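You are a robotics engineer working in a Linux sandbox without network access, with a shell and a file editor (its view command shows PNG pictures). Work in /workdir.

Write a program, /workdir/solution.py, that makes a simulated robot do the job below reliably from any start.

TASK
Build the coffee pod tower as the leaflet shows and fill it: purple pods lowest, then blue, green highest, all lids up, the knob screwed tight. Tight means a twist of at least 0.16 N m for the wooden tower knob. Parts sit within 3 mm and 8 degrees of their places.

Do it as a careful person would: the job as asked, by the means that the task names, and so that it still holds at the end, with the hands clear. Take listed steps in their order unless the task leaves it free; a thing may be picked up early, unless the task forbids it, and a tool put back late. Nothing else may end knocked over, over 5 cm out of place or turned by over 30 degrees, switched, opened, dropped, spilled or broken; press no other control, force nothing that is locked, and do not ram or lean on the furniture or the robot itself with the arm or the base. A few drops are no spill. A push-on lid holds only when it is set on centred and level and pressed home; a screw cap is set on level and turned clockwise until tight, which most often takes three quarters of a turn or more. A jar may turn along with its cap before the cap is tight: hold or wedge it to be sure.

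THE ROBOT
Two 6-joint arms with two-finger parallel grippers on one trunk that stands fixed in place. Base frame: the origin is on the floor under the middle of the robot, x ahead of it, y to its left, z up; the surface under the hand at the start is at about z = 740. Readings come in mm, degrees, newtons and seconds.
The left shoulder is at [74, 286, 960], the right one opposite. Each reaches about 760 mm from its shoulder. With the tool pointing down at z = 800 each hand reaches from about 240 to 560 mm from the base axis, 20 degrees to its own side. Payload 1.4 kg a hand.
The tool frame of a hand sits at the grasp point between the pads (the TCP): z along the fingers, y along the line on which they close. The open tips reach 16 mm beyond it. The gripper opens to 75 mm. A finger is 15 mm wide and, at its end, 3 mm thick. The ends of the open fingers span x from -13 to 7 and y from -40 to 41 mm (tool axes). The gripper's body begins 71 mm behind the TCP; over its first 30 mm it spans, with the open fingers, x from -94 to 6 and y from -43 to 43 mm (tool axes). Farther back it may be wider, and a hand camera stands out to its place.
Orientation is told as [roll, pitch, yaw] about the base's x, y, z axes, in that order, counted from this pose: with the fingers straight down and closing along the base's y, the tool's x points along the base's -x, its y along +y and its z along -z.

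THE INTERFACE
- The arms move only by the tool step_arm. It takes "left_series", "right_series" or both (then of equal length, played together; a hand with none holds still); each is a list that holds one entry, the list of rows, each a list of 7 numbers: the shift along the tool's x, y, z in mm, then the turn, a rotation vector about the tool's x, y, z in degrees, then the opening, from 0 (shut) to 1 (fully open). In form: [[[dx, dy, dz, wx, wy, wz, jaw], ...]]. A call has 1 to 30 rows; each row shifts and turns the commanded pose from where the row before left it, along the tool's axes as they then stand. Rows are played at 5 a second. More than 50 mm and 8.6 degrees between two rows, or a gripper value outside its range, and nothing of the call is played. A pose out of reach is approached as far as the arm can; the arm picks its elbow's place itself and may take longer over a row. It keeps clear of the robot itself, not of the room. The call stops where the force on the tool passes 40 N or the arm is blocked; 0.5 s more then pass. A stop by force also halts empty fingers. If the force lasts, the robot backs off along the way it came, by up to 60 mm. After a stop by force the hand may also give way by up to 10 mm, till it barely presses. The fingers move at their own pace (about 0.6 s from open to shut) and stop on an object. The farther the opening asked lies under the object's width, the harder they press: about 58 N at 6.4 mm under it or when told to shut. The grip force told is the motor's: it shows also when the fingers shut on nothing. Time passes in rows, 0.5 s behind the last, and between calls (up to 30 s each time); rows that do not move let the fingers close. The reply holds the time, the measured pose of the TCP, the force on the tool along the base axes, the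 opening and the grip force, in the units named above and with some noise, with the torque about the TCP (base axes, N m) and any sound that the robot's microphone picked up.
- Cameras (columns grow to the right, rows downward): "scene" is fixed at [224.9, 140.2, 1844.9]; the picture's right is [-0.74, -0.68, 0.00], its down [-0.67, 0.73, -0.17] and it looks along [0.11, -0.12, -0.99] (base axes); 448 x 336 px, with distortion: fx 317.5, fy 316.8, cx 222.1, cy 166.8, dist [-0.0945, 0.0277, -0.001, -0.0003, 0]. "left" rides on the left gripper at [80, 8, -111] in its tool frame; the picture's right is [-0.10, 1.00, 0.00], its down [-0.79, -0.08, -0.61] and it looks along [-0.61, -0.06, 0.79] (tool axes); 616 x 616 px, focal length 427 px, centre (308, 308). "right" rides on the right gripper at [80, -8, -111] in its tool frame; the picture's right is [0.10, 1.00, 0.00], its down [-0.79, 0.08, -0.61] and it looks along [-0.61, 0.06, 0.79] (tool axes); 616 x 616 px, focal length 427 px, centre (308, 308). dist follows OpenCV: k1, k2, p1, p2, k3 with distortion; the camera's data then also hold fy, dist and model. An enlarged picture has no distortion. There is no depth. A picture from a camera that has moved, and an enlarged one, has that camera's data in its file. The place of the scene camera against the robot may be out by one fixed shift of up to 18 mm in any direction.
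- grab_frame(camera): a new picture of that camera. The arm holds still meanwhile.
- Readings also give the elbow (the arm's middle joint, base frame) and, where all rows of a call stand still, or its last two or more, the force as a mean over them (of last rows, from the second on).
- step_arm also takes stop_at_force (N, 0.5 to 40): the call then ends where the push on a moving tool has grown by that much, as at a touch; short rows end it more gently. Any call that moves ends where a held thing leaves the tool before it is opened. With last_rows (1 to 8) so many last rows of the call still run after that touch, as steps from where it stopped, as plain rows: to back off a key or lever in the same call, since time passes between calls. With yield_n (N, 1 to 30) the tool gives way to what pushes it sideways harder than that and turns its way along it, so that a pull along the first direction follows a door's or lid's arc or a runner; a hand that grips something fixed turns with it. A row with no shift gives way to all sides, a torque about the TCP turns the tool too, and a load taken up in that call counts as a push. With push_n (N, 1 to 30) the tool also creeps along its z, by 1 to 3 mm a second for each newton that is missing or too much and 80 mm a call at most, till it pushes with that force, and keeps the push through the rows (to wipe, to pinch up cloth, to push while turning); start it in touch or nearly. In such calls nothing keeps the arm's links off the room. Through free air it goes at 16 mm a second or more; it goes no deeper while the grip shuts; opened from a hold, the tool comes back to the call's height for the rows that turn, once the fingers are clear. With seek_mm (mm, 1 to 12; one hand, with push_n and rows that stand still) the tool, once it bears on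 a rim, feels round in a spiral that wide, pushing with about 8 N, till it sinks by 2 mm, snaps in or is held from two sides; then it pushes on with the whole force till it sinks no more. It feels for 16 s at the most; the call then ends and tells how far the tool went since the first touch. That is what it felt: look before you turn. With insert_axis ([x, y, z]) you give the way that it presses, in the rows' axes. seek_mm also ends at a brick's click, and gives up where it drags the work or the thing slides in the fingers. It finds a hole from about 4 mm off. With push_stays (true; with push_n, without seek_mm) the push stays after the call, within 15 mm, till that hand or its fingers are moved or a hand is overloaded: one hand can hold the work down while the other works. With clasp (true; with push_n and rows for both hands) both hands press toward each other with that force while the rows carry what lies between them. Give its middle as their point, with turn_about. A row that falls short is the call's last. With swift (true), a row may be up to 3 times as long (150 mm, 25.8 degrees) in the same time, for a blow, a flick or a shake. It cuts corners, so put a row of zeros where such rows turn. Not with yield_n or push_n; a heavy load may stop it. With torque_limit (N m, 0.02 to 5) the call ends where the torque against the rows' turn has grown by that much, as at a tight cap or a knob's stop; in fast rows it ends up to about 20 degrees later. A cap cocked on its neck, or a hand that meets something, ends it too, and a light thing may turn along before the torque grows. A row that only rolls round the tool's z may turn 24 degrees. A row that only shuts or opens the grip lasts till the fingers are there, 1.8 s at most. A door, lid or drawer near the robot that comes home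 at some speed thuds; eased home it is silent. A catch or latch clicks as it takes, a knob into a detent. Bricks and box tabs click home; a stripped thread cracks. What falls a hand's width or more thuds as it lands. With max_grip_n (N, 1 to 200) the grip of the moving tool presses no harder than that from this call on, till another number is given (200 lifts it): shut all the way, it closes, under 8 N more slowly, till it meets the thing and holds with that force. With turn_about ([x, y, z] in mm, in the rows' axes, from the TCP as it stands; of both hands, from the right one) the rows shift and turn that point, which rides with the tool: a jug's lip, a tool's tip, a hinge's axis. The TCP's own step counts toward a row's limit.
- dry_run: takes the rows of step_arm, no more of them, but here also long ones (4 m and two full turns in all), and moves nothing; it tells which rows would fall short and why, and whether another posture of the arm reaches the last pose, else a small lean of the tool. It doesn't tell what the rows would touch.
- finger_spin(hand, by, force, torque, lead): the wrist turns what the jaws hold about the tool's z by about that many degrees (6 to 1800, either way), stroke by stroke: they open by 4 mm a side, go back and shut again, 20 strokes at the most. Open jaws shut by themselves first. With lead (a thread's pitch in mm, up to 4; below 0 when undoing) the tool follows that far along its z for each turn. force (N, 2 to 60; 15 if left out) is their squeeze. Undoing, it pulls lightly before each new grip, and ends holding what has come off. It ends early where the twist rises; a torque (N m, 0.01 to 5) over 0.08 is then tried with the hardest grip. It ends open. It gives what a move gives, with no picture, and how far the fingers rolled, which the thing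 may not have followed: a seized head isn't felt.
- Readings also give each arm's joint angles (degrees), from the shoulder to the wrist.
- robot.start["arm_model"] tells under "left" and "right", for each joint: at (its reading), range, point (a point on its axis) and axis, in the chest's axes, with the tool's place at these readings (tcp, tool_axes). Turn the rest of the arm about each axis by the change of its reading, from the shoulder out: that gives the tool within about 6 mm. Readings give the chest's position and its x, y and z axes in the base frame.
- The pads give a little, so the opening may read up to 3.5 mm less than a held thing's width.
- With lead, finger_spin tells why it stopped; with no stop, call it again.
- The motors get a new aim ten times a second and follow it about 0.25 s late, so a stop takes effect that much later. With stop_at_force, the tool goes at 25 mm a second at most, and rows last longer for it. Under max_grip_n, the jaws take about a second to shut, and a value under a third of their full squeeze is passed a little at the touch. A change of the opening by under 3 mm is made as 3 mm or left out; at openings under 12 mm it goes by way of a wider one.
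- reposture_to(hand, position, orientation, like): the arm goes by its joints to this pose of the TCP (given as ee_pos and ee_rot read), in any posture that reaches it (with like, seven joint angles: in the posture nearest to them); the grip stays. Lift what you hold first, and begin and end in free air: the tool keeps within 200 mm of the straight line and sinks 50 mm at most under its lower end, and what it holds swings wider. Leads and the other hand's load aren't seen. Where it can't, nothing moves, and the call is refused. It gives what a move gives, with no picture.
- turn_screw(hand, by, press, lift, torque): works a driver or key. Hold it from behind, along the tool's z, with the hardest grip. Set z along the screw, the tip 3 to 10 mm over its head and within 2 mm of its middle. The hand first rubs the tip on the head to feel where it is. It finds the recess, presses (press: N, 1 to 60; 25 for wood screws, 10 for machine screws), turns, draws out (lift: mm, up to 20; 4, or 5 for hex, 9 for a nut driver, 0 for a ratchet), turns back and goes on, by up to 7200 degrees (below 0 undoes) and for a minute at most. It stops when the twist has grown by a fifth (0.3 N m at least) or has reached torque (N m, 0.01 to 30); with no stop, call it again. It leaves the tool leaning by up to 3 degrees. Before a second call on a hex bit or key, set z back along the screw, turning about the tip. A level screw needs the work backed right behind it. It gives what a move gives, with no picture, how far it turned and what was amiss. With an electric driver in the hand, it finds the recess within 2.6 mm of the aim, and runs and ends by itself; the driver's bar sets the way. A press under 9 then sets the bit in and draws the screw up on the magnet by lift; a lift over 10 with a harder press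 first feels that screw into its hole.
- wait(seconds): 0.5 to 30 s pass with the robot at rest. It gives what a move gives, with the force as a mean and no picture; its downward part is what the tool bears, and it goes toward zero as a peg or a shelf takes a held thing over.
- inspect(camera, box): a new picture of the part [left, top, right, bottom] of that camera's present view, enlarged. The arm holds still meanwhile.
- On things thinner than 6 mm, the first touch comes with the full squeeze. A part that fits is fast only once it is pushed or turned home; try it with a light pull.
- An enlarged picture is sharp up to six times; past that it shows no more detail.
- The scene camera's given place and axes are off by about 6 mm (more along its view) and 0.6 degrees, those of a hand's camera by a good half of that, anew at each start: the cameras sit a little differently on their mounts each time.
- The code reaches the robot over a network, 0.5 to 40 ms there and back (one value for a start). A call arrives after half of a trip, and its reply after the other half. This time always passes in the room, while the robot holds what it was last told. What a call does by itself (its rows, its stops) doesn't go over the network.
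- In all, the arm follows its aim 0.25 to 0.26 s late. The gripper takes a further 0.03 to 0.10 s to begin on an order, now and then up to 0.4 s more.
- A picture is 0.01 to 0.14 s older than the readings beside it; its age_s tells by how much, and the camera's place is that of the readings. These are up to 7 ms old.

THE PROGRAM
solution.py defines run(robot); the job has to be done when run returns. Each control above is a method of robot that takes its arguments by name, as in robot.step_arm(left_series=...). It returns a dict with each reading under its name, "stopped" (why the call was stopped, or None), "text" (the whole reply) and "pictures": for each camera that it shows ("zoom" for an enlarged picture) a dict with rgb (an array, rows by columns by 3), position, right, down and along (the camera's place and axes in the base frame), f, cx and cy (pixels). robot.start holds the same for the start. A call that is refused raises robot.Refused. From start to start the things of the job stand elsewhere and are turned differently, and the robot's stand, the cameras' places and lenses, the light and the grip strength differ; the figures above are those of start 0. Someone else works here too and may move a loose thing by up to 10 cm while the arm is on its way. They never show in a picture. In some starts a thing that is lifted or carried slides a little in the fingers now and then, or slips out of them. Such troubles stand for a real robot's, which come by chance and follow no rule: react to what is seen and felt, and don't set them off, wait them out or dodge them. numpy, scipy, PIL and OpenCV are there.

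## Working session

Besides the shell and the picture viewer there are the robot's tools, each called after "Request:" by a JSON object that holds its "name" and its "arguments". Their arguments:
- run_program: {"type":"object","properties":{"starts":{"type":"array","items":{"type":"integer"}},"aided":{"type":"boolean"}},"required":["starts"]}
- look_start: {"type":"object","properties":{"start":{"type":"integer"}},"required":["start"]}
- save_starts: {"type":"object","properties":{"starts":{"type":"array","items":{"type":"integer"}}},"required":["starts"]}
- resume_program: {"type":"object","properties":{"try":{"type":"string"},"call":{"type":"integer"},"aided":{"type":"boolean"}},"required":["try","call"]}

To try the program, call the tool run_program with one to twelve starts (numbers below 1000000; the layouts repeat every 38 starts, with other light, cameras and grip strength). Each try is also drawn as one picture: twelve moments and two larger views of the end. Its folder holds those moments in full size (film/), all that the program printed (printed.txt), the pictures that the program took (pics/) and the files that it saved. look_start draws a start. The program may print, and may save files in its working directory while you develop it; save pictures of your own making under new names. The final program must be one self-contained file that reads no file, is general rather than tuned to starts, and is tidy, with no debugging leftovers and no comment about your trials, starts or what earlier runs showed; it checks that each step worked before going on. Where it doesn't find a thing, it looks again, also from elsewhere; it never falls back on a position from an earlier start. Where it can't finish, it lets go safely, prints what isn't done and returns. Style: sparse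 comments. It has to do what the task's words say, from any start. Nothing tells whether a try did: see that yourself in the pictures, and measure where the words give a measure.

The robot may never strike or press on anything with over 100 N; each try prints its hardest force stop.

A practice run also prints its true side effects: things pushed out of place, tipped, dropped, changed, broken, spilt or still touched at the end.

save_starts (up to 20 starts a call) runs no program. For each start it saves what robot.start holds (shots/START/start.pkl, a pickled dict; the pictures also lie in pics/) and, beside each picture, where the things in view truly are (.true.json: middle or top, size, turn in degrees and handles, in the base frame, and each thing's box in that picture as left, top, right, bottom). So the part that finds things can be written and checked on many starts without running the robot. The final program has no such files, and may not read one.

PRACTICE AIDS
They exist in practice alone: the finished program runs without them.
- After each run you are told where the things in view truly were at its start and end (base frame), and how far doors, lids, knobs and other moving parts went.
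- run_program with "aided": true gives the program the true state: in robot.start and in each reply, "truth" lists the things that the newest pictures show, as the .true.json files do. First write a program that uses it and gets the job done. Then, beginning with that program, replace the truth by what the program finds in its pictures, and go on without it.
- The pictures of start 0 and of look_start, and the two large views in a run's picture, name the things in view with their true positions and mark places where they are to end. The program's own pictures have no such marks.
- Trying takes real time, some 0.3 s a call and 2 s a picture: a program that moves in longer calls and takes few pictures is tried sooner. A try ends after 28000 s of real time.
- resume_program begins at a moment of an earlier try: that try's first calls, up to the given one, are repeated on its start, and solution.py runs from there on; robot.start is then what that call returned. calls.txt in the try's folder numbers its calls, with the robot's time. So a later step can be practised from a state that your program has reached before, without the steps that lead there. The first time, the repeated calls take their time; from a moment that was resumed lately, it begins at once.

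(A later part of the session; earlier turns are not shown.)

View /workdir/runs/002_start1/pics/000_scene.png

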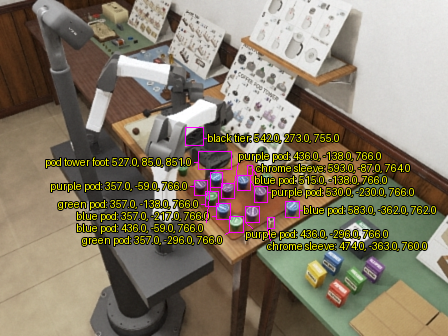

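```bash
cd /workdir; mkdir -p view; cat > mont.py <<'E'
import sys, cv2, numpy as np
def mont(files, out, cols, scale=1.0, labels=None):
    ims=[]
    for i,f in enumerate(files):
        im=cv2.imread(f) if isinstance(f,str) else f.copy()
        im=cv2.resize(im,None,fx=scale,fy=scale,interpolation=cv2.INTER_AREA if scale<1 else cv2.INTER_CUBIC)
        if labels: cv2.putText(im,str(labels[i]),(5,20),0,0.7,(0,0,255),2)
        ims.append(im)
    h=max(i.shape[0] for i in ims); w=max(i.shape[1] for i in ims)
    rows=(len(ims)+cols-1)//cols
    M=np.zeros((rows*h,cols*w,3),np.uint8)
    for k,im in enumerate(ims):
        M[(k//cols)*h:(k//cols)*h+im.shape[0],(k%cols)*w:(k%cols)*w+im.shape[1]]=im
    cv2.imwrite(out,M)
if __name__=='__main__':
    mont(sys.argv[4:],sys.argv[1],int(sys.argv[2]),float(sys.argv[3]),labels=[f.split('/')[-1][:-4] for f in sys.argv[4:]])
E
python3 -c "
from mont import mont
mont([f'shots/{i}/pics/000_scene.png' for i in range(12)],'view/s0.png',4,1,list(range(12)))
"
python3 - <<'E'
import json,pickle
import numpy as np
for i in range(38):
    T={}
    for c in ['scene','left','right']:
        for t in json.load(open(f'shots/{i}/pics/000_{c}.true.json'))['things']:
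            T[(t['name'],tuple(t['centre']))]=t
    s=pickle.load(open(f'shots/{i}/start.pkl','rb'))
    print(i, 'cam',s['pictures']['scene']['position'], s['pictures']['scene']['f'], s['pictures']['scene']['rgb'].shape, 'L',s['left_ee_pos'],'R',s['right_ee_pos'], s['chest position'])
    from collections import Counter
    print('   ',dict(Counter(k[0] for k in T)))
    for k,t in T.items():
        if 'pod' in k[0] and 'tower' not in k[0] and t['tilt']==0: continue
        print('      ',k,t['size'],t['yaw'],t['tilt'], {a:b for a,b in t.items() if a not in ('name','centre','size','yaw','tilt','foot_top_z','box')} or '')
E
```

```text
0 cam [ 224.9  140.2 1844.9] 317.5 (336, 448, 3) L [269.5, 52.0, 967.3] R [350.7, -273.8, 967.1] [-0.0, 0.1, 960.0]
    {'pod tower foot': 1, 'black tier': 3, 'purple pod': 4, 'chrome sleeve': 2, 'blue pod': 4, 'green pod': 2}
       ('pod tower foot', (554.0, 43.0, 851.0)) [148.0, 148.0, 222.0] -107.0 0 
       ('black tier', (561.0, 408.0, 755.0)) [148.0, 148.0, 22.0] -90.0 0 
       ('chrome sleeve', (593.0, -137.0, 764.0)) [20.0, 20.0, 40.0] -90.0 0 
       ('black tier', (561.0, 236.0, 755.0)) [148.0, 148.0, 22.0] -90.0 0 
       ('chrome sleeve', (426.0, -418.0, 760.0)) [20.0, 20.0, 40.0] -28.0 0 
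       ('black tier', (389.0, 236.0, 755.0)) [148.0, 148.0, 22.0] -90.0 0 
1 cam [ -278.9 -1079.4  1959.6] 412.5 (336, 448, 3) L [322.3, 92.0, 966.1] R [288.0, -169.4, 989.8] [-0.2, 0.0, 960.1]
    {'pod tower foot': 1, 'black tier': 3, 'purple pod': 4, 'chrome sleeve': 2, 'blue pod': 4, 'green pod': 2}
       ('pod tower foot', (527.0, 85.0, 851.0)) [148.0, 148.0, 222.0] -94.0 0 
       ('black tier', (549.0, 445.0, 755.0)) [148.0, 148.0, 22.0] -92.0 0 
       ('chrome sleeve', (593.0, -87.0, 764.0)) [20.0, 20.0, 40.0] -90.0 0 
       ('black tier', (542.0, 273.0, 755.0)) [148.0, 148.0, 22.0] -92.0 0 
       ('chrome sleeve', (474.0, -363.0, 760.0)) [20.0, 20.0, 40.0] -49.0 0 
       ('black tier', (370.0, 280.0, 755.0)) [148.0, 148.0, 22.0] -92.0 0 
2 cam [ 199.2 -180.7 1859.8] 345.3 (336, 448, 3) L [327.2, 214.5, 967.6] R [284.1, -427.7, 963.2] [-0.0, -0.1, 960.0]
    {'pod tower foot': 1, 'black tier': 3, 'purple pod': 4, 'chrome sleeve': 2, 'blue pod': 4, 'green pod': 2}
       ('pod tower foot', (524.0, 184.0, 851.0)) [148.0, 148.0, 222.0] -91.0 0 
       ('black tier', (559.0, 537.0, 755.0)) [148.0, 148.0, 22.0] -92.0 0 
       ('chrome sleeve', (593.0, 13.0, 764.0)) [20.0, 20.0, 40.0] -90.0 0 
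       ('black tier', (554.0, 365.0, 755.0)) [148.0, 148.0, 22.0] -92.0 0 
       ('chrome sleeve', (595.0, -53.0, 764.0)) [20.0, 20.0, 40.0] -130.0 0 
       ('black tier', (382.0, 370.0, 755.0)) [148.0, 148.0, 22.0] -92.0 0 
3 cam [ 228.2  188.3 1882.8] 386.5 (336, 448, 3) L [323.9, 90.0, 966.1] R [307.6, -247.2, 1023.2] [0.1, 0.1, 960.0]
    {'pod tower foot': 1, 'black tier': 3, 'purple pod': 4, 'chrome sleeve': 2, 'blue pod': 4, 'green pod': 2}
       ('pod tower foot', (599.0, 50.0, 851.0)) [148.0, 148.0, 222.0] -98.0 0 
       ('black tier', (590.0, 406.0, 755.0)) [148.0, 148.0, 22.0] -90.0 0 
       ('chrome sleeve', (643.0, -137.0, 764.0)) [20.0, 20.0, 40.0] -90.0 0 
       ('black tier', (590.0, 234.0, 755.0)) [148.0, 148.0, 22.0] -90.0 0 
       ('chrome sleeve', (476.0, -346.0, 764.0)) [20.0, 20.0, 40.0] 114.0 0 
       ('black tier', (418.0, 234.0, 755.0)) [148.0, 148.0, 22.0] -90.0 0 
4 cam [  12.8 -667.2 1984.7] 412.5 (336, 448, 3) L [269.7, 54.2, 966.3] R [283.4, -176.3, 1016.6] [-0.0, 0.2, 960.0]
    {'pod tower foot': 1, 'black tier': 3, 'purple pod': 4, 'chrome sleeve': 2, 'blue pod': 4, 'green pod': 2}
       ('pod tower foot', (467.0, 56.0, 851.0)) [148.0, 148.0, 222.0] -87.0 0 
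       ('black tier', (511.0, 408.0, 755.0)) [148.0, 148.0, 22.0] -90.0 0 
       ('chrome sleeve', (530.0, -130.0, 764.0)) [20.0, 20.0, 40.0] -89.0 0 
       ('black tier', (511.0, 236.0, 755.0)) [148.0, 148.0, 22.0] -90.0 0 
       ('chrome sleeve', (456.0, -278.0, 764.0)) [20.0, 20.0, 40.0] -93.0 0 
       ('black tier', (339.0, 236.0, 755.0)) [148.0, 148.0, 22.0] -90.0 0 
5 cam [  63.4 -207.4 2133.6] 412.5 (336, 448, 3) L [291.6, 413.7, 965.1] R [336.5, -206.2, 986.3] [-0.1, -0.2, 959.7]
    {'pod tower foot': 1, 'black tier': 3, 'purple pod': 4, 'chrome sleeve': 2, 'blue pod': 4, 'green pod': 2}
       ('pod tower foot', (537.0, 55.0, 851.0)) [148.0, 148.0, 222.0] -85.0 0 
       ('black tier', (561.0, 408.0, 755.0)) [148.0, 148.0, 22.0] -90.0 0 
       ('chrome sleeve', (593.0, -137.0, 764.0)) [20.0, 20.0, 40.0] -90.0 0 
       ('black tier', (561.0, 236.0, 755.0)) [148.0, 148.0, 22.0] -90.0 0 
       ('chrome sleeve', (594.0, -406.0, 760.0)) [20.0, 20.0, 40.0] -74.0 0 
       ('black tier', (389.0, 236.0, 755.0)) [148.0, 148.0, 22.0] -90.0 0 
6 cam [ 238.1  972.1 1384.3] 322.5 (336, 448, 3) L [292.8, 160.7, 994.1] R [314.9, -101.4, 966.2] [-0.2, 0.1, 959.8]
    {'pod tower foot': 1, 'black tier': 3, 'purple pod': 4, 'chrome sleeve': 2, 'blue pod': 4, 'green pod': 2}
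       ('pod tower foot', (502.0, 200.0, 851.0)) [148.0, 148.0, 222.0] -82.0 0 
       ('black tier', (561.0, 558.0, 755.0)) [148.0, 148.0, 22.0] -90.0 0 
       ('chrome sleeve', (583.0, 17.0, 764.0)) [20.0, 20.0, 40.0] -91.0 0 
       ('black tier', (561.0, 386.0, 755.0)) [148.0, 148.0, 22.0] -90.0 0 
       ('chrome sleeve', (514.0, -183.0, 764.0)) [20.0, 20.0, 40.0] -28.0 0 
       ('black tier', (389.0, 386.0, 755.0)) [148.0, 148.0, 22.0] -90.0 0 
7 cam [ 106.    29.5 1876.8] 328.2 (336, 448, 3) L [307.9, 127.6, 967.5] R [269.6, -452.1, 1007.3] [-0.0, -0.1, 959.9]
    {'pod tower foot': 1, 'black tier': 3, 'purple pod': 4, 'chrome sleeve': 2, 'blue pod': 4, 'green pod': 2}
       ('pod tower foot', (419.0, 146.0, 851.0)) [148.0, 148.0, 222.0] -92.0 0 
       ('black tier', (461.0, 508.0, 755.0)) [148.0, 148.0, 22.0] -90.0 0 
       ('chrome sleeve', (496.0, -27.0, 764.0)) [20.0, 20.0, 40.0] -89.0 0 
       ('black tier', (461.0, 336.0, 755.0)) [148.0, 148.0, 22.0] -90.0 0 
       ('chrome sleeve', (497.0, -117.0, 764.0)) [20.0, 20.0, 40.0] -89.0 0 
       ('black tier', (289.0, 336.0, 755.0)) [148.0, 148.0, 22.0] -90.0 0 
8 cam [  27.2  127.7 1903. ] 316.3 (336, 448, 3) L [269.3, 192.6, 1025.3] R [293.4, -407.7, 986.2] [-0.0, 0.1, 959.9]
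    {'pod tower foot': 1, 'black tier': 3, 'purple pod': 4, 'chrome sleeve': 2, 'blue pod': 4, 'green pod': 2}
       ('pod tower foot', (443.0, 246.0, 851.0)) [148.0, 148.0, 222.0] -91.0 0 
       ('black tier', (498.0, 603.0, 755.0)) [148.0, 148.0, 22.0] -88.0 0 
       ('chrome sleeve', (543.0, 63.0, 764.0)) [20.0, 20.0, 40.0] -90.0 0 
       ('black tier', (504.0, 431.0, 755.0)) [148.0, 148.0, 22.0] -88.0 0 
       ('chrome sleeve', (311.0, -228.0, 760.0)) [20.0, 20.0, 40.0] -118.0 0 
       ('black tier', (332.0, 425.0, 755.0)) [148.0, 148.0, 22.0] -88.0 0 
9 cam [ 146.3  320.5 1842. ] 268.9 (336, 448, 3) L [319.9, 93.9, 966.7] R [288.9, -167.7, 1019.7] [0.1, 0.2, 960.0]
    {'pod tower foot': 1, 'black tier': 3, 'purple pod': 4, 'chrome sleeve': 1, 'blue pod': 4, 'green pod': 3}
       ('pod tower foot', (498.0, 130.0, 851.0)) [148.0, 148.0, 222.0] -91.0 0 
       ('black tier', (493.0, 507.0, 755.0)) [148.0, 148.0, 22.0] -89.0 0 
       ('chrome sleeve', (543.0, -37.0, 764.0)) [20.0, 20.0, 40.0] -90.0 0 
       ('black tier', (494.0, 335.0, 755.0)) [148.0, 148.0, 22.0] -89.0 0 
       ('black tier', (322.0, 333.0, 755.0)) [148.0, 148.0, 22.0] -89.0 0 
10 cam [  45.2  606.6 1662. ] 307.8 (336, 448, 3) L [257.7, 467.1, 965.0] R [263.7, -459.2, 964.0] [-0.1, -0.1, 960.2]
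    {'pod tower foot': 1, 'black tier': 3, 'purple pod': 4, 'chrome sleeve': 2, 'blue pod': 4, 'green pod': 2}
       ('pod tower foot', (583.0, 157.0, 851.0)) [148.0, 148.0, 222.0] -86.0 0 
       ('black tier', (611.0, 508.0, 755.0)) [148.0, 148.0, 22.0] -90.0 0 
       ('chrome sleeve', (643.0, -37.0, 764.0)) [20.0, 20.0, 40.0] -90.0 0 
       ('black tier', (611.0, 336.0, 755.0)) [148.0, 148.0, 22.0] -90.0 0 
       ('chrome sleeve', (638.0, -151.0, 764.0)) [20.0, 20.0, 40.0] -70.0 0 
       ('black tier', (439.0, 336.0, 755.0)) [148.0, 148.0, 22.0] -90.0 0 
11 cam [ -20.7  314.7 2134.3] 412.5 (336, 448, 3) L [275.8, 442.0, 1005.0] R [356.5, -224.6, 965.9] [0.0, -0.1, 960.1]
    {'pod tower foot': 1, 'black tier': 3, 'purple pod': 4, 'chrome sleeve': 2, 'blue pod': 4, 'green pod': 2}
       ('pod tower foot', (475.0, 81.0, 851.0)) [148.0, 148.0, 222.0] -88.0 0 
       ('black tier', (511.0, 458.0, 755.0)) [148.0, 148.0, 22.0] -90.0 0 
       ('chrome sleeve', (543.0, -87.0, 764.0)) [20.0, 20.0, 40.0] -90.0 0 
       ('black tier', (511.0, 286.0, 755.0)) [148.0, 148.0, 22.0] -90.0 0 
       ('chrome sleeve', (546.0, -162.0, 764.0)) [20.0, 20.0, 40.0] -18.0 0 
       ('black tier', (339.0, 286.0, 755.0)) [148.0, 148.0, 22.0] -90.0 0 
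12 cam [ 151.1  -54.2 1910.2] 313.0 (336, 448, 3) L [320.7, 229.9, 994.1] R [290.8, -416.9, 962.8] [0.0, -0.1, 960.1]
    {'pod tower foot': 1, 'black tier': 3, 'purple pod': 4, 'chrome sleeve': 2, 'blue pod': 4, 'green pod': 2}
       ('pod tower foot', (510.0, 245.0, 851.0)) [148.0, 148.0, 222.0] -95.0 0 
       ('black tier', (557.0, 606.0, 755.0)) [148.0, 148.0, 22.0] -89.0 0 
       ('chrome sleeve', (593.0, 63.0, 764.0)) [20.0, 20.0, 40.0] -90.0 0 
       ('black tier', (561.0, 434.0, 755.0)) [148.0, 148.0, 22.0] -89.0 0 
       ('chrome sleeve', (502.0, -167.0, 764.0)) [20.0, 20.0, 40.0] 27.0 0 
       ('black tier', (389.0, 430.0, 755.0)) [148.0, 148.0, 22.0] -89.0 0 
13 cam [ 199.5  337.9 1823.7] 274.2 (336, 448, 3) L [259.9, 91.1, 1009.3] R [291.2, -157.7, 1023.0] [-0.1, -0.2, 959.9]
    {'pod tower foot': 1, 'black tier': 3, 'purple pod': 4, 'chrome sleeve': 2, 'blue pod': 4, 'green pod': 2}
       ('pod tower foot', (537.0, 92.0, 851.0)) [148.0, 148.0, 222.0] -89.0 0 
       ('black tier', (561.0, 458.0, 755.0)) [148.0, 148.0, 22.0] -90.0 0 
       ('chrome sleeve', (593.0, -87.0, 764.0)) [20.0, 20.0, 40.0] -90.0 0 
       ('black tier', (561.0, 286.0, 755.0)) [148.0, 148.0, 22.0] -90.0 0 
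       ('chrome sleeve', (558.0, -200.0, 764.0)) [20.0, 20.0, 40.0] -29.0 0 
       ('black tier', (389.0, 286.0, 755.0)) [148.0, 148.0, 22.0] -90.0 0 
14 cam [ 124.9  862.6 1466.9] 326.8 (336, 448, 3) L [290.7, 165.0, 995.8] R [311.4, -120.5, 966.3] [0.0, 0.1, 959.9]
    {'pod tower foot': 1, 'black tier': 3, 'purple pod': 4, 'chrome sleeve': 2, 'blue pod': 4, 'green pod': 2}
       ('pod tower foot', (503.0, 182.0, 851.0)) [148.0, 148.0, 222.0] -92.0 0 
       ('black tier', (486.0, 538.0, 755.0)) [148.0, 148.0, 22.0] -91.0 0 
       ('chrome sleeve', (543.0, 13.0, 764.0)) [20.0, 20.0, 40.0] -90.0 0 
       ('black tier', (483.0, 366.0, 755.0)) [148.0, 148.0, 22.0] -91.0 0 
       ('chrome sleeve', (539.0, -227.0, 764.0)) [20.0, 20.0, 40.0] -146.0 0 
       ('black tier', (311.0, 368.0, 755.0)) [148.0, 148.0, 22.0] -91.0 0 
15 cam [ 190.9   25.  1868.1] 327.1 (336, 448, 3) L [302.3, 139.1, 966.0] R [249.3, -474.5, 961.9] [0.0, -0.2, 959.9]
    {'pod tower foot': 1, 'black tier': 3, 'purple pod': 4, 'chrome sleeve': 2, 'blue pod': 4, 'green pod': 2}
       ('pod tower foot', (593.0, 95.0, 851.0)) [148.0, 148.0, 222.0] -84.0 0 
       ('black tier', (611.0, 458.0, 755.0)) [148.0, 148.0, 22.0] -90.0 0 
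       ('chrome sleeve', (636.0, -82.0, 764.0)) [20.0, 20.0, 40.0] -89.0 0 
       ('black tier', (611.0, 286.0, 755.0)) [148.0, 148.0, 22.0] -90.0 0 
       ('chrome sleeve', (622.0, -213.0, 764.0)) [20.0, 20.0, 40.0] 144.0 0 
       ('black tier', (439.0, 286.0, 755.0)) [148.0, 148.0, 22.0] -90.0 0 
16 cam [ 208.8  210.2 1850.7] 339.4 (336, 448, 3) L [293.7, 158.9, 1028.0] R [311.3, -120.0, 966.7] [0.0, -0.0, 960.0]
    {'pod tower foot': 1, 'black tier': 3, 'purple pod': 4, 'chrome sleeve': 1, 'blue pod': 4, 'green pod': 3}
       ('pod tower foot', (572.0, 196.0, 851.0)) [148.0, 148.0, 222.0] -88.0 0 
       ('black tier', (611.0, 558.0, 755.0)) [148.0, 148.0, 22.0] -90.0 0 
       ('chrome sleeve', (643.0, 13.0, 764.0)) [20.0, 20.0, 40.0] -90.0 0 
       ('black tier', (611.0, 386.0, 755.0)) [148.0, 148.0, 22.0] -90.0 0 
       ('black tier', (439.0, 386.0, 755.0)) [148.0, 148.0, 22.0] -90.0 0 
17 cam [ 181.   228.  1832.9] 372.5 (336, 448, 3) L [346.2, 189.7, 966.2] R [300.6, -144.7, 1020.1] [-0.1, 0.1, 959.9]
    {'pod tower foot': 1, 'black tier': 3, 'purple pod': 4, 'chrome sleeve': 2, 'blue pod': 4, 'green pod': 2}
       ('pod tower foot', (460.0, 151.0, 851.0)) [148.0, 148.0, 222.0] -81.0 0 
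       ('black tier', (511.0, 508.0, 755.0)) [148.0, 148.0, 22.0] -90.0 0 
       ('chrome sleeve', (528.0, -30.0, 764.0)) [20.0, 20.0, 40.0] -89.0 0 
       ('black tier', (511.0, 336.0, 755.0)) [148.0, 148.0, 22.0] -90.0 0 
       ('chrome sleeve', (550.0, -94.0, 764.0)) [20.0, 20.0, 40.0] 47.0 0 
       ('black tier', (339.0, 336.0, 755.0)) [148.0, 148.0, 22.0] -90.0 0 
18 cam [ 119.3  888.6 1445.6] 318.4 (336, 448, 3) L [325.8, 89.9, 966.0] R [282.1, -179.6, 1009.8] [-0.1, 0.1, 959.9]
    {'pod tower foot': 1, 'black tier': 3, 'purple pod': 4, 'chrome sleeve': 2, 'blue pod': 4, 'green pod': 2}
       ('pod tower foot', (390.0, 89.0, 851.0)) [148.0, 148.0, 222.0] -87.0 0 
       ('black tier', (452.0, 444.0, 755.0)) [148.0, 148.0, 22.0] -90.0 0 
       ('chrome sleeve', (493.0, -87.0, 764.0)) [20.0, 20.0, 40.0] -90.0 0 
       ('black tier', (453.0, 272.0, 755.0)) [148.0, 148.0, 22.0] -90.0 0 
       ('chrome sleeve', (507.0, -193.0, 764.0)) [20.0, 20.0, 40.0] 33.0 0 
       ('black tier', (281.0, 271.0, 755.0)) [148.0, 148.0, 22.0] -90.0 0 
19 cam [  82.2  -35.3 1850.1] 328.3 (336, 448, 3) L [343.9, 186.3, 968.1] R [263.7, -464.1, 965.7] [-0.0, 0.1, 960.0]
    {'pod tower foot': 1, 'black tier': 3, 'purple pod': 4, 'chrome sleeve': 2, 'blue pod': 4, 'green pod': 2}
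       ('pod tower foot', (517.0, 136.0, 851.0)) [148.0, 148.0, 222.0] 88.0 0 
       ('black tier', (561.0, 508.0, 755.0)) [148.0, 148.0, 22.0] -90.0 0 
       ('chrome sleeve', (593.0, -37.0, 764.0)) [20.0, 20.0, 40.0] -90.0 0 
       ('black tier', (561.0, 336.0, 755.0)) [148.0, 148.0, 22.0] -90.0 0 
       ('chrome sleeve', (522.0, -255.0, 764.0)) [20.0, 20.0, 40.0] 117.0 0 
       ('black tier', (389.0, 336.0, 755.0)) [148.0, 148.0, 22.0] -90.0 0 
20 cam [ 141.4  858.8 1634.2] 283.9 (336, 448, 3) L [354.7, 287.1, 965.8] R [293.0, -412.1, 964.2] [0.1, -0.0, 959.9]
    {'pod tower foot': 1, 'black tier': 3, 'purple pod': 4, 'chrome sleeve': 2, 'blue pod': 4, 'green pod': 2}
       ('pod tower foot', (498.0, 241.0, 851.0)) [148.0, 148.0, 222.0] -88.0 0 
       ('black tier', (554.0, 598.0, 755.0)) [148.0, 148.0, 22.0] -89.0 0 
       ('chrome sleeve', (593.0, 63.0, 764.0)) [20.0, 20.0, 40.0] -90.0 0 
       ('black tier', (557.0, 426.0, 755.0)) [148.0, 148.0, 22.0] -89.0 0 
       ('chrome sleeve', (604.0, -74.0, 764.0)) [20.0, 20.0, 40.0] 63.0 0 
       ('black tier', (385.0, 424.0, 755.0)) [148.0, 148.0, 22.0] -89.0 0 
21 cam [ 143.3  359.8 1787.9] 293.6 (336, 448, 3) L [267.9, 49.5, 967.0] R [327.1, -221.6, 987.1] [0.1, 0.1, 959.9]
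    {'pod tower foot': 1, 'black tier': 3, 'purple pod': 4, 'chrome sleeve': 2, 'blue pod': 4, 'green pod': 2}
       ('pod tower foot', (487.0, 106.0, 851.0)) [148.0, 148.0, 222.0] -94.0 0 
       ('black tier', (511.0, 458.0, 755.0)) [148.0, 148.0, 22.0] -90.0 0 
       ('chrome sleeve', (543.0, -87.0, 764.0)) [20.0, 20.0, 40.0] -90.0 0 
       ('black tier', (511.0, 286.0, 755.0)) [148.0, 148.0, 22.0] -90.0 0 
       ('chrome sleeve', (550.0, -328.0, 764.0)) [20.0, 20.0, 40.0] -76.0 0 
       ('black tier', (339.0, 286.0, 755.0)) [148.0, 148.0, 22.0] -90.0 0 
22 cam [ 105.1  117.8 1851.5] 329.3 (336, 448, 3) L [281.5, 434.2, 963.1] R [236.3, -490.4, 1024.5] [-0.1, 0.0, 959.8]
    {'pod tower foot': 1, 'black tier': 3, 'purple pod': 4, 'chrome sleeve': 2, 'blue pod': 4, 'green pod': 2}
       ('pod tower foot', (522.0, 89.0, 851.0)) [148.0, 148.0, 222.0] -88.0 0 
       ('black tier', (561.0, 458.0, 755.0)) [148.0, 148.0, 22.0] -90.0 0 
       ('chrome sleeve', (593.0, -87.0, 764.0)) [20.0, 20.0, 40.0] -90.0 0 
       ('black tier', (561.0, 286.0, 755.0)) [148.0, 148.0, 22.0] -90.0 0 
       ('chrome sleeve', (578.0, -322.0, 764.0)) [20.0, 20.0, 40.0] 67.0 0 
       ('black tier', (389.0, 286.0, 755.0)) [148.0, 148.0, 22.0] -90.0 0 
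23 cam [ -16.1  125.5 1817.1] 390.1 (336, 448, 3) L [309.2, 138.0, 1017.1] R [308.6, -134.2, 966.4] [0.0, 0.1, 959.9]
    {'pod tower foot': 1, 'black tier': 3, 'purple pod': 4, 'chrome sleeve': 2, 'blue pod': 4, 'green pod': 2}
       ('pod tower foot', (479.0, 155.0, 851.0)) [148.0, 148.0, 222.0] -85.0 0 
       ('black tier', (511.0, 508.0, 755.0)) [148.0, 148.0, 22.0] -90.0 0 
       ('chrome sleeve', (543.0, -37.0, 764.0)) [20.0, 20.0, 40.0] -90.0 0 
       ('black tier', (511.0, 336.0, 755.0)) [148.0, 148.0, 22.0] -90.0 0 
       ('chrome sleeve', (311.0, -272.0, 764.0)) [20.0, 20.0, 40.0] 33.0 0 
       ('black tier', (339.0, 336.0, 755.0)) [148.0, 148.0, 22.0] -90.0 0 
24 cam [-146.3 -616.1 1908.7] 412.5 (336, 448, 3) L [315.9, 105.9, 966.6] R [278.2, -184.9, 1025.0] [-0.1, -0.1, 960.1]
    {'pod tower foot': 1, 'black tier': 3, 'purple pod': 4, 'chrome sleeve': 2, 'blue pod': 4, 'green pod': 2}
       ('pod tower foot', (460.0, 98.0, 851.0)) [148.0, 148.0, 222.0] -90.0 0 
       ('black tier', (496.0, 447.0, 755.0)) [148.0, 148.0, 22.0] -91.0 0 
       ('chrome sleeve', (543.0, -87.0, 764.0)) [20.0, 20.0, 40.0] -90.0 0 
       ('black tier', (494.0, 275.0, 755.0)) [148.0, 148.0, 22.0] -91.0 0 
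       ('chrome sleeve', (547.0, -223.0, 764.0)) [20.0, 20.0, 40.0] 84.0 0 
       ('black tier', (322.0, 278.0, 755.0)) [148.0, 148.0, 22.0] -91.0 0 
25 cam [ 105.1 -906.3 1073.9] 412.5 (336, 448, 3) L [274.4, 21.8, 967.1] R [297.5, -261.9, 999.2] [0.2, -0.0, 960.2]
    {'pod tower foot': 1, 'black tier': 3, 'purple pod': 4, 'chrome sleeve': 2, 'blue pod': 4, 'green pod': 2}
       ('pod tower foot', (463.0, 54.0, 851.0)) [148.0, 148.0, 222.0] 82.0 0 
       ('black tier', (461.0, 408.0, 755.0)) [148.0, 148.0, 22.0] -90.0 0 
       ('chrome sleeve', (493.0, -137.0, 764.0)) [20.0, 20.0, 40.0] -90.0 0 
       ('black tier', (461.0, 236.0, 755.0)) [148.0, 148.0, 22.0] -90.0 0 
       ('chrome sleeve', (442.0, -351.0, 764.0)) [20.0, 20.0, 40.0] -22.0 0 
       ('black tier', (289.0, 236.0, 755.0)) [148.0, 148.0, 22.0] -90.0 0 
26 cam [ 194.1  190.7 1875.5] 325.5 (336, 448, 3) L [266.0, 69.7, 967.2] R [361.9, -260.9, 967.0] [-0.1, 0.3, 960.0]
    {'pod tower foot': 1, 'black tier': 3, 'purple pod': 4, 'chrome sleeve': 2, 'blue pod': 4, 'green pod': 2}
       ('pod tower foot', (514.0, 45.0, 851.0)) [148.0, 148.0, 222.0] -9.0 0 
       ('black tier', (561.0, 408.0, 755.0)) [148.0, 148.0, 22.0] -90.0 0 
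       ('chrome sleeve', (593.0, -137.0, 764.0)) [20.0, 20.0, 40.0] -90.0 0 
       ('black tier', (561.0, 236.0, 755.0)) [148.0, 148.0, 22.0] -90.0 0 
       ('chrome sleeve', (607.0, -324.0, 764.0)) [20.0, 20.0, 40.0] 170.0 0 
       ('black tier', (389.0, 236.0, 755.0)) [148.0, 148.0, 22.0] -90.0 0 
27 cam [ 276.   289.7 1824.5] 310.2 (336, 448, 3) L [263.8, 459.7, 965.5] R [299.2, -148.6, 966.1] [-0.1, 0.0, 960.0]
    {'pod tower foot': 1, 'black tier': 3, 'purple pod': 4, 'chrome sleeve': 2, 'blue pod': 4, 'green pod': 2}
       ('pod tower foot', (557.0, 143.0, 851.0)) [148.0, 148.0, 222.0] -92.0 0 
       ('black tier', (608.0, 497.0, 755.0)) [148.0, 148.0, 22.0] -91.0 0 
       ('chrome sleeve', (643.0, -37.0, 764.0)) [20.0, 20.0, 40.0] -90.0 0 
       ('black tier', (606.0, 325.0, 755.0)) [148.0, 148.0, 22.0] -91.0 0 
       ('chrome sleeve', (625.0, -110.0, 764.0)) [20.0, 20.0, 40.0] -2.0 0 
       ('black tier', (434.0, 327.0, 755.0)) [148.0, 148.0, 22.0] -91.0 0 
28 cam [  13.9  232.7 1848.6] 381.0 (336, 448, 3) L [306.1, 131.8, 1015.5] R [305.5, -133.0, 969.9] [-0.0, -0.1, 960.1]
    {'pod tower foot': 1, 'black tier': 3, 'purple pod': 4, 'chrome sleeve': 2, 'blue pod': 4, 'green pod': 2}
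       ('pod tower foot', (465.0, 152.0, 851.0)) [148.0, 148.0, 222.0] 3.0 0 
       ('black tier', (461.0, 508.0, 755.0)) [148.0, 148.0, 22.0] -90.0 0 
       ('chrome sleeve', (475.0, -23.0, 764.0)) [20.0, 20.0, 40.0] -89.0 0 
       ('black tier', (461.0, 336.0, 755.0)) [148.0, 148.0, 22.0] -90.0 0 
       ('chrome sleeve', (332.0, -229.0, 764.0)) [20.0, 20.0, 40.0] -139.0 0 
       ('black tier', (289.0, 336.0, 755.0)) [148.0, 148.0, 22.0] -90.0 0 
29 cam [ -79.1  836.6 1433. ] 346.2 (336, 448, 3) L [303.7, 138.5, 966.6] R [311.0, -112.4, 966.3] [0.1, 0.2, 959.9]
    {'pod tower foot': 1, 'black tier': 3, 'purple pod': 4, 'chrome sleeve': 2, 'blue pod': 4, 'green pod': 2}
       ('pod tower foot', (507.0, 153.0, 851.0)) [148.0, 148.0, 222.0] -96.0 0 
       ('black tier', (511.0, 508.0, 755.0)) [148.0, 148.0, 22.0] -90.0 0 
       ('chrome sleeve', (543.0, -37.0, 764.0)) [20.0, 20.0, 40.0] -90.0 0 
       ('black tier', (511.0, 336.0, 755.0)) [148.0, 148.0, 22.0] -90.0 0 
       ('chrome sleeve', (359.0, -266.0, 764.0)) [20.0, 20.0, 40.0] 19.0 0 
       ('black tier', (339.0, 336.0, 755.0)) [148.0, 148.0, 22.0] -90.0 0 
30 cam [ 218.8  888.4 1564.2] 291.0 (336, 448, 3) L [326.6, 222.2, 998.9] R [266.3, -63.6, 967.1] [-0.3, -0.0, 960.0]
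    {'pod tower foot': 1, 'black tier': 3, 'purple pod': 4, 'chrome sleeve': 2, 'blue pod': 4, 'green pod': 2}
       ('pod tower foot', (568.0, 250.0, 851.0)) [148.0, 148.0, 222.0] 1.0 0 
       ('black tier', (560.0, 602.0, 755.0)) [148.0, 148.0, 22.0] -91.0 0 
       ('chrome sleeve', (587.0, 71.0, 764.0)) [20.0, 20.0, 40.0] -91.0 0 
       ('black tier', (556.0, 430.0, 755.0)) [148.0, 148.0, 22.0] -91.0 0 
       ('chrome sleeve', (605.0, -236.0, 760.0)) [20.0, 20.0, 40.0] 28.0 0 
       ('black tier', (384.0, 434.0, 755.0)) [148.0, 148.0, 22.0] -91.0 0 
31 cam [ 186.4  165.8 1905.9] 324.7 (336, 448, 3) L [280.0, 180.6, 1008.1] R [287.7, -418.3, 964.2] [0.1, 0.1, 959.9]
    {'pod tower foot': 1, 'black tier': 3, 'purple pod': 4, 'chrome sleeve': 2, 'blue pod': 4, 'green pod': 2}
       ('pod tower foot', (506.0, 247.0, 851.0)) [148.0, 148.0, 222.0] -81.0 0 
       ('black tier', (561.0, 608.0, 755.0)) [148.0, 148.0, 22.0] -90.0 0 
       ('chrome sleeve', (593.0, 63.0, 764.0)) [20.0, 20.0, 40.0] -90.0 0 
       ('black tier', (561.0, 436.0, 755.0)) [148.0, 148.0, 22.0] -90.0 0 
       ('chrome sleeve', (527.0, -219.0, 760.0)) [20.0, 20.0, 40.0] -110.0 0 
       ('black tier', (389.0, 436.0, 755.0)) [148.0, 148.0, 22.0] -90.0 0 
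32 cam [ 155.6  328.2 1898.9] 314.8 (336, 448, 3) L [299.8, 150.4, 966.1] R [304.4, -139.6, 966.0] [0.1, -0.1, 959.9]
    {'pod tower foot': 1, 'black tier': 3, 'purple pod': 4, 'chrome sleeve': 2, 'blue pod': 4, 'green pod': 2}
       ('pod tower foot', (506.0, 144.0, 851.0)) [148.0, 148.0, 222.0] -96.0 0 
       ('black tier', (532.0, 507.0, 755.0)) [148.0, 148.0, 22.0] -90.0 0 
       ('chrome sleeve', (593.0, -37.0, 764.0)) [20.0, 20.0, 40.0] -90.0 0 
       ('black tier', (533.0, 335.0, 755.0)) [148.0, 148.0, 22.0] -90.0 0 
       ('chrome sleeve', (591.0, -256.0, 764.0)) [20.0, 20.0, 40.0] 101.0 0 
       ('black tier', (361.0, 335.0, 755.0)) [148.0, 148.0, 22.0] -90.0 0 
33 cam [ 207.5 -178.1 1848.5] 337.4 (336, 448, 3) L [257.6, 465.9, 1009.3] R [264.8, -458.6, 965.2] [0.1, -0.0, 959.8]
    {'pod tower foot': 1, 'black tier': 3, 'purple pod': 4, 'chrome sleeve': 2, 'blue pod': 4, 'green pod': 2}
       ('pod tower foot', (547.0, 134.0, 851.0)) [148.0, 148.0, 222.0] -93.0 0 
       ('black tier', (548.0, 501.0, 755.0)) [148.0, 148.0, 22.0] -86.0 0 
       ('chrome sleeve', (593.0, -37.0, 764.0)) [20.0, 20.0, 40.0] -90.0 0 
       ('black tier', (561.0, 329.0, 755.0)) [148.0, 148.0, 22.0] -86.0 0 
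       ('chrome sleeve', (610.0, -166.0, 764.0)) [20.0, 20.0, 40.0] -47.0 0 
       ('black tier', (389.0, 317.0, 755.0)) [148.0, 148.0, 22.0] -86.0 0 
34 cam [ 186.8 1007.6 1086.5] 390.4 (336, 448, 3) L [298.7, 145.0, 966.6] R [303.2, -139.4, 965.8] [0.0, 0.1, 960.0]
    {'pod tower foot': 1, 'black tier': 3, 'purple pod': 4, 'chrome sleeve': 2, 'blue pod': 4, 'green pod': 2}
       ('pod tower foot', (459.0, 135.0, 851.0)) [148.0, 148.0, 222.0] -91.0 0 
       ('black tier', (488.0, 498.0, 755.0)) [148.0, 148.0, 22.0] -87.0 0 
       ('chrome sleeve', (543.0, -37.0, 764.0)) [20.0, 20.0, 40.0] -90.0 0 
       ('black tier', (496.0, 326.0, 755.0)) [148.0, 148.0, 22.0] -87.0 0 
       ('chrome sleeve', (543.0, -127.0, 764.0)) [20.0, 20.0, 40.0] -90.0 0 
       ('black tier', (324.0, 318.0, 755.0)) [148.0, 148.0, 22.0] -87.0 0 
35 cam [   3.6  845.3 1268.5] 383.7 (336, 448, 3) L [316.7, 104.6, 989.5] R [294.7, -155.2, 1025.9] [0.1, 0.1, 959.9]
    {'pod tower foot': 1, 'black tier': 3, 'purple pod': 4, 'chrome sleeve': 2, 'blue pod': 4, 'green pod': 2}
       ('pod tower foot', (468.0, 88.0, 851.0)) [148.0, 148.0, 222.0] -84.0 0 
       ('black tier', (521.0, 460.0, 755.0)) [148.0, 148.0, 22.0] -89.0 0 
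       ('chrome sleeve', (543.0, -87.0, 764.0)) [20.0, 20.0, 40.0] -90.0 0 
       ('black tier', (523.0, 288.0, 755.0)) [148.0, 148.0, 22.0] -89.0 0 
       ('chrome sleeve', (458.0, -316.0, 764.0)) [20.0, 20.0, 40.0] -138.0 0 
       ('black tier', (351.0, 286.0, 755.0)) [148.0, 148.0, 22.0] -89.0 0 
36 cam [ 150.3  146.8 1903. ] 335.8 (336, 448, 3) L [315.0, 114.3, 991.4] R [256.2, -469.8, 965.1] [-0.1, 0.0, 960.0]
    {'pod tower foot': 1, 'black tier': 3, 'purple pod': 4, 'chrome sleeve': 2, 'blue pod': 4, 'green pod': 2}
       ('pod tower foot', (572.0, 156.0, 851.0)) [148.0, 148.0, 222.0] -93.0 0 
       ('black tier', (611.0, 508.0, 755.0)) [148.0, 148.0, 22.0] -90.0 0 
       ('chrome sleeve', (643.0, -37.0, 764.0)) [20.0, 20.0, 40.0] -90.0 0 
       ('black tier', (611.0, 336.0, 755.0)) [148.0, 148.0, 22.0] -90.0 0 
       ('chrome sleeve', (514.0, -329.0, 760.0)) [20.0, 20.0, 40.0] -10.0 0 
       ('black tier', (439.0, 336.0, 755.0)) [148.0, 148.0, 22.0] -90.0 0 
37 cam [ -10.6  180.7 1809.1] 412.5 (336, 448, 3) L [289.9, 419.2, 966.0] R [286.1, -171.5, 1025.4] [0.1, -0.3, 960.0]
    {'pod tower foot': 1, 'black tier': 3, 'purple pod': 4, 'chrome sleeve': 2, 'blue pod': 3, 'green pod': 3}
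       ('pod tower foot', (469.0, 92.0, 851.0)) [148.0, 148.0, 222.0] 92.0 0 
       ('black tier', (461.0, 444.0, 755.0)) [148.0, 148.0, 22.0] -90.0 0 
       ('chrome sleeve', (493.0, -87.0, 764.0)) [20.0, 20.0, 40.0] -90.0 0 
       ('black tier', (462.0, 272.0, 755.0)) [148.0, 148.0, 22.0] -90.0 0 
       ('chrome sleeve', (483.0, -373.0, 760.0)) [20.0, 20.0, 40.0] -83.0 0 
       ('black tier', (290.0, 271.0, 755.0)) [148.0, 148.0, 22.0] -90.0 0 
```

View /workdir/view/s0.png

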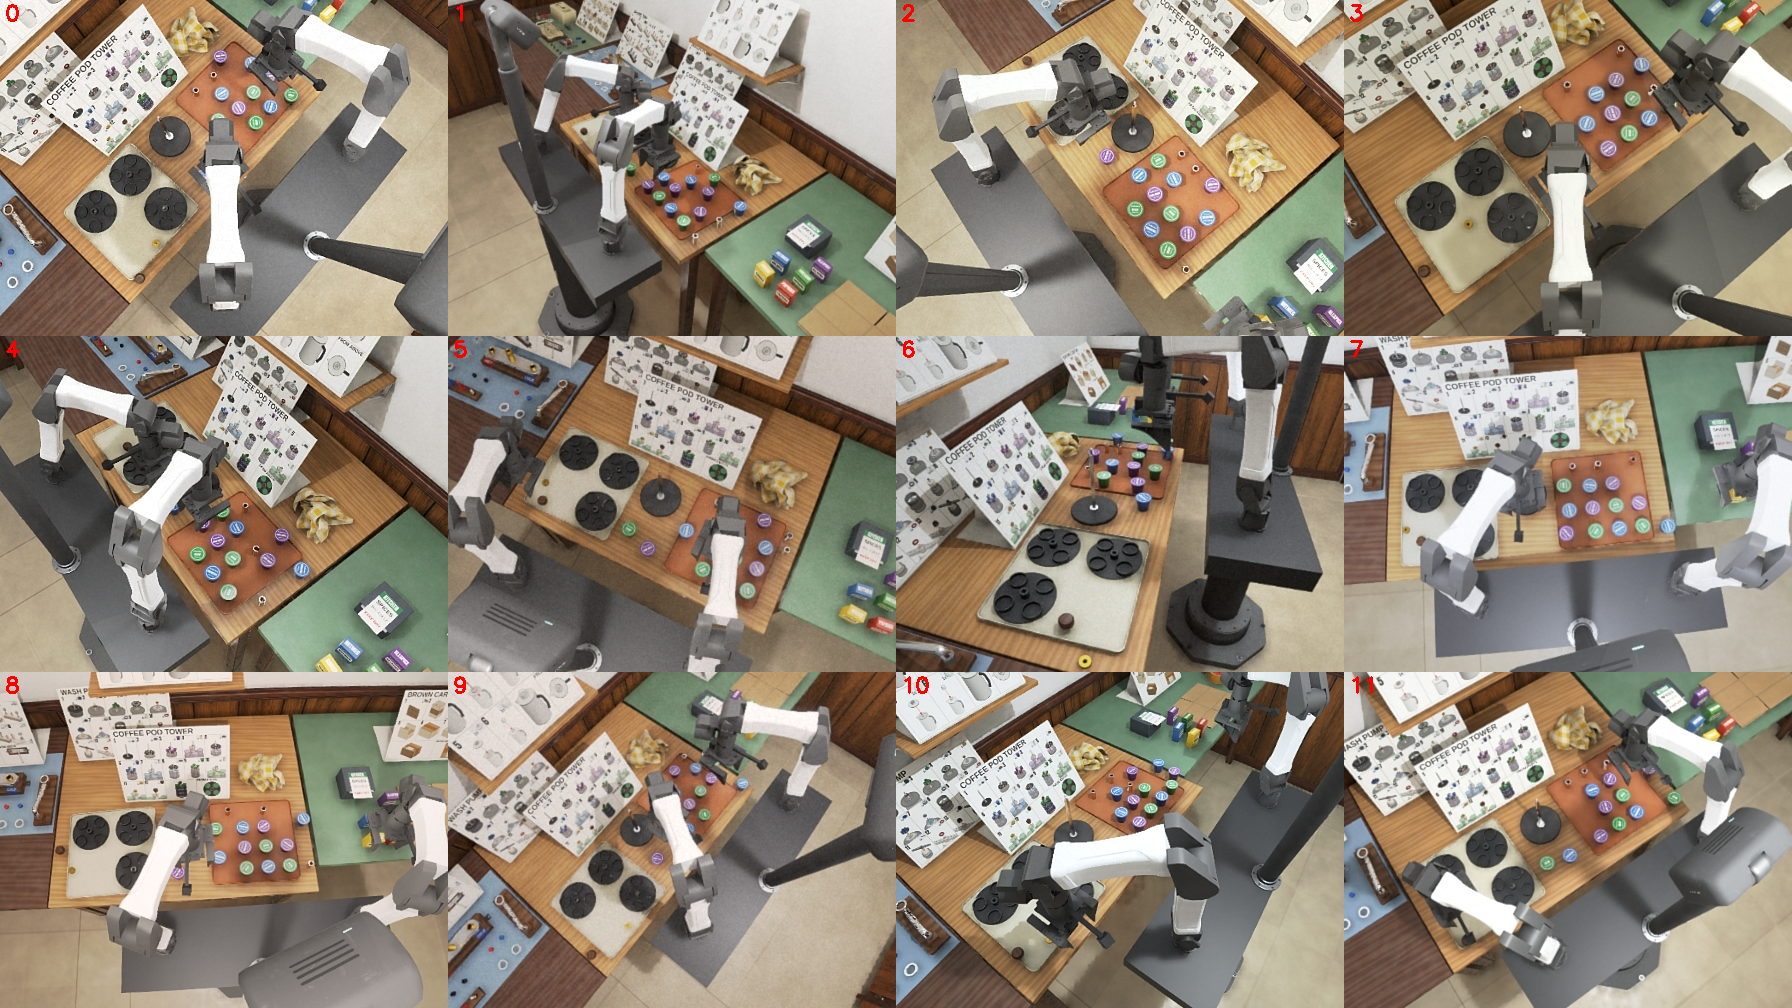

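```bash
cd /workdir; cat > base.py <<'E'
import numpy as np, cv2, pickle
from scipy.spatial.transform import Rotation as Rot
R0=np.diag([-1.,1.,-1.])
def rpy(r): return Rot.from_euler('xyz',r,degrees=True).as_matrix()@R0
def pose(o,h): return np.array(o[h+'_ee_pos'],float), rpy(o[h+'_ee_rot'])
def rows_to(p0,Ra,p1,Rb,jaw,step=40,turn=8):
    w=Rot.from_matrix(Ra.T@Rb).as_rotvec(degrees=True)
    n=int(max(1,np.ceil(np.linalg.norm(p1-p0)/step),np.ceil(np.linalg.norm(w)/turn)))
    rows=[];R=Ra
    for i in range(n):
        rows.append([*map(float,R.T@(p1-p0)/n),*map(float,w/n),jaw]); R=R@Rot.from_rotvec(w/n,degrees=True).as_matrix()
    return rows
E
cat base.py > solution.py; cat >> solution.py <<'E'
def run(robot):
    o=robot.start
    r=robot.inspect(camera='scene',box=[0,0,180,135]); print(r['text'])
    p,R=pose(o,'left')
    p1=np.array([430,110,1050.]); R1=rpy([0,-50,0])
    r=robot.step_arm(left_series=[rows_to(p,R,p1,R1,1.0)]); print(r['text']); print(r.keys(), r['pictures'].keys())
    r=robot.grab_frame(camera='left'); print(r['text'])
    for b in ([0,0,616,300],[100,0,400,300],[300,0,600,300],[200,100,450,350]):
        r=robot.inspect(camera='left',box=b); print(r['text']); print({k:(v if k!='rgb' else v.shape) for k,v in r['pictures']['zoom'].items()})
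E
```

```text
(no output)
```

Request:
{"name": "run_program", "arguments": {"starts": [0], "aided": true}}

```text
start 0: the program ran to its end; ended at 3 s after 7 calls; force stops 0; side effects: none; picture: runs/004_start0/film.png
truly, at the start (base frame, mm): pod tower foot middle [554.0, 43.0, 851.0], turned -107.0 degrees; black tier middle [561.0, 408.0, 755.0], turned -90.0 degrees; purple pod middle [350.0, -12.0, 762.0], turned -76.0 degrees; purple pod middle [436.0, -188.0, 766.0], turned -20.0 degrees; purple pod middle [436.0, -346.0, 766.0], turned 50.0 degrees; purple pod middle [615.0, -291.0, 766.0], turned 49.0 degrees; chrome sleeve middle [593.0, -137.0, 764.0], turned -90.0 degrees; black tier middle [561.0, 236.0, 755.0], turned -90.0 degrees; blue pod middle [357.0, -267.0, 766.0], turned -65.0 degrees; blue pod middle [366.0, 75.0, 762.0], turned 19.0 degrees; blue pod middle [515.0, -188.0, 766.0], turned 75.0 degrees; blue pod middle [515.0, -346.0, 766.0], turned 145.0 degrees; chrome sleeve middle [426.0, -418.0, 760.0], turned -28.0 degrees; black tier middle [389.0, 236.0, 755.0], turned -90.0 degrees; green pod middle [357.0, -188.0, 766.0], turned -40.0 degrees; green pod middle [332.0, -349.0, 766.0], turned -147.0 degrees
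truly, at the end (base frame, mm): pod tower foot middle [554.0, 43.0, 851.0], turned -107.0 degrees; black tier middle [561.0, 408.0, 755.0], turned -90.0 degrees; purple pod middle [350.0, -12.0, 762.0], turned -76.0 degrees; purple pod middle [436.0, -188.0, 766.0], turned -20.0 degrees; purple pod middle [436.0, -346.0, 766.0], turned 50.0 degrees; purple pod middle [615.0, -291.0, 766.0], turned 49.0 degrees; chrome sleeve middle [593.0, -137.0, 764.0], turned -90.0 degrees; black tier middle [561.0, 236.0, 755.0], turned -90.0 degrees; blue pod middle [357.0, -267.0, 766.0], turned -65.0 degrees; blue pod middle [515.0, -188.0, 766.0], turned 75.0 degrees; blue pod middle [515.0, -346.0, 766.0], turned 145.0 degrees; chrome sleeve middle [426.0, -418.0, 760.0], turned -28.0 degrees; black tier middle [389.0, 236.0, 755.0], turned -90.0 degrees; green pod middle [357.0, -188.0, 766.0], turned -40.0 degrees; green pod middle [332.0, -349.0, 766.0], turned -147.0 degrees; green pod middle [436.0, -267.0, 766.0], turned 100.0 degrees
2.29 times; it has an f, cx and cy of its own
time: 2.3
left_ee_pos: [427.5, 109.0, 1049.3]
left_ee_rot: [0.1, -49.5, -0.2]
left_force: [3.7, -2.4, 1.1]
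left_ft_torque: [0.02, 0.03, 0.06]
left_opening: 74.9
left_gripper_force: 0.0
left_joint angles: [35.3, 1.8, 0.0, 97.3, 37.3, 116.0, 24.6]
left_elbow: [82.9, 284.0, 1224.1]
right_ee_pos: [350.7, -273.7, 967.1]
right_ee_rot: [0.4, -0.3, 0.0]
right_force: [-0.1, -0.3, 0.0]
right_ft_torque: [0.01, 0.02, 0.0]
right_opening: 74.9
right_gripper_force: 0.0
right_joint angles: [4.3, 13.7, 0.0, 92.1, 73.9, 89.6, 4.3]
right_elbow: [141.9, -293.9, 1216.9]
left joints allow a turn about the tool's z of: [150.0, -90.0]
chest position: [-0.0, 0.1, 960.0]
chest axes: [[1.0, 0.0, 0.0], [0.0, 1.0, 0.0], [0.0, 0.0, 1.0]]
dict_keys(['stopped', 'text', 'time', 'left_ee_pos', 'left_ee_rot', 'left_force', 'left_ft_torque', 'left_opening', 'left_gripper_force', 'left_joint angles', 'left_elbow', 'right_ee_pos', 'right_ee_rot', 'right_force', 'right_ft_torque', 'right_opening', 'right_gripper_force', 'right_joint angles', 'right_elbow', "left joints allow a turn about the tool's z of", 'chest position', 'chest axes', 'truth', 'pictures']) dict_keys([])
taken
1.00 times; it has an f, cx and cy of its own
{'position': array([ 291.5,  118.4, 1061. ]), 'right': array([0.0661, 0.995 , 0.0755]), 'down': array([ 0.0485, -0.0789,  0.9957]), 'along': array([ 0.9967, -0.0622, -0.0534]), 'f': 426.8, 'cx': 308.0, 'cy': 308.0, 'age_s': 0.038, 'rgb': (616, 616, 3)}
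2.05 times; it has an f, cx and cy of its own
{'position': array([ 291.5,  118.3, 1061. ]), 'right': array([0.066 , 0.995 , 0.0756]), 'down': array([ 0.0486, -0.0789,  0.9957]), 'along': array([ 0.9967, -0.0621, -0.0536]), 'f': 876.4, 'cx': 427.1, 'cy': 632.4, 'age_s': 0.045, 'rgb': (616, 616, 3)}
2.05 times; it has an f, cx and cy of its own
{'position': array([ 291.5,  118.3, 1060.9]), 'right': array([0.0658, 0.995 , 0.0756]), 'down': array([ 0.0488, -0.079 ,  0.9957]), 'along': array([ 0.9967, -0.0619, -0.0537]), 'f': 876.4, 'cx': 16.4, 'cy': 632.4, 'age_s': 0.028, 'rgb': (616, 616, 3)}
2.46 times; it has an f, cx and cy of its own
{'position': array([ 291.5,  118.3, 1060.9]), 'right': array([0.0658, 0.995 , 0.0756]), 'down': array([ 0.0488, -0.079 ,  0.9957]), 'along': array([ 0.9967, -0.0618, -0.0538]), 'f': 1051.7, 'cx': 266.1, 'cy': 512.5, 'age_s': 0.045, 'rgb': (616, 616, 3)}
```

```bash
cd /workdir; ls -R runs/004_start0; cat runs/004_start0/calls.txt; cat runs/004_start0/printed.txt | head -20
```

```text
runs/004_start0:
calls.txt
film
film.png
pics
printed.txt
solution.py

runs/004_start0/film:
00_0s.png
01_0s.png
02_0s.png
03_0s.png
04_0s.png
05_0s.png
06_3s.png
07_3s.png
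08_3s.png
09_3s.png
10_3s.png
11_3s.png

runs/004_start0/pics:
000_left.json
000_left.png
000_right.json
000_right.png
000_scene.json
000_scene.png
001_zoom.json
001_zoom.png
003_left.json
003_left.png
004_zoom.json
004_zoom.png
005_zoom.json
005_zoom.png
006_zoom.json
006_zoom.png
007_zoom.json
007_zoom.png
1 0.4 s inspect
2 2.3 s step_arm
3 2.4 s grab_frame
4 2.5 s inspect
5 2.5 s inspect
6 2.5 s inspect
7 2.6 s inspect
2.29 times; it has an f, cx and cy of its own
time: 2.3
left_ee_pos: [427.5, 109.0, 1049.3]
left_ee_rot: [0.1, -49.5, -0.2]
left_force: [3.7, -2.4, 1.1]
left_ft_torque: [0.02, 0.03, 0.06]
left_opening: 74.9
left_gripper_force: 0.0
left_joint angles: [35.3, 1.8, 0.0, 97.3, 37.3, 116.0, 24.6]
left_elbow: [82.9, 284.0, 1224.1]
right_ee_pos: [350.7, -273.7, 967.1]
right_ee_rot: [0.4, -0.3, 0.0]
right_force: [-0.1, -0.3, 0.0]
right_ft_torque: [0.01, 0.02, 0.0]
right_opening: 74.9
right_gripper_force: 0.0
right_joint angles: [4.3, 13.7, 0.0, 92.1, 73.9, 89.6, 4.3]
right_elbow: [141.9, -293.9, 1216.9]
left joints allow a turn about the tool's z of: [150.0, -90.0]
chest position: [-0.0, 0.1, 960.0]
```

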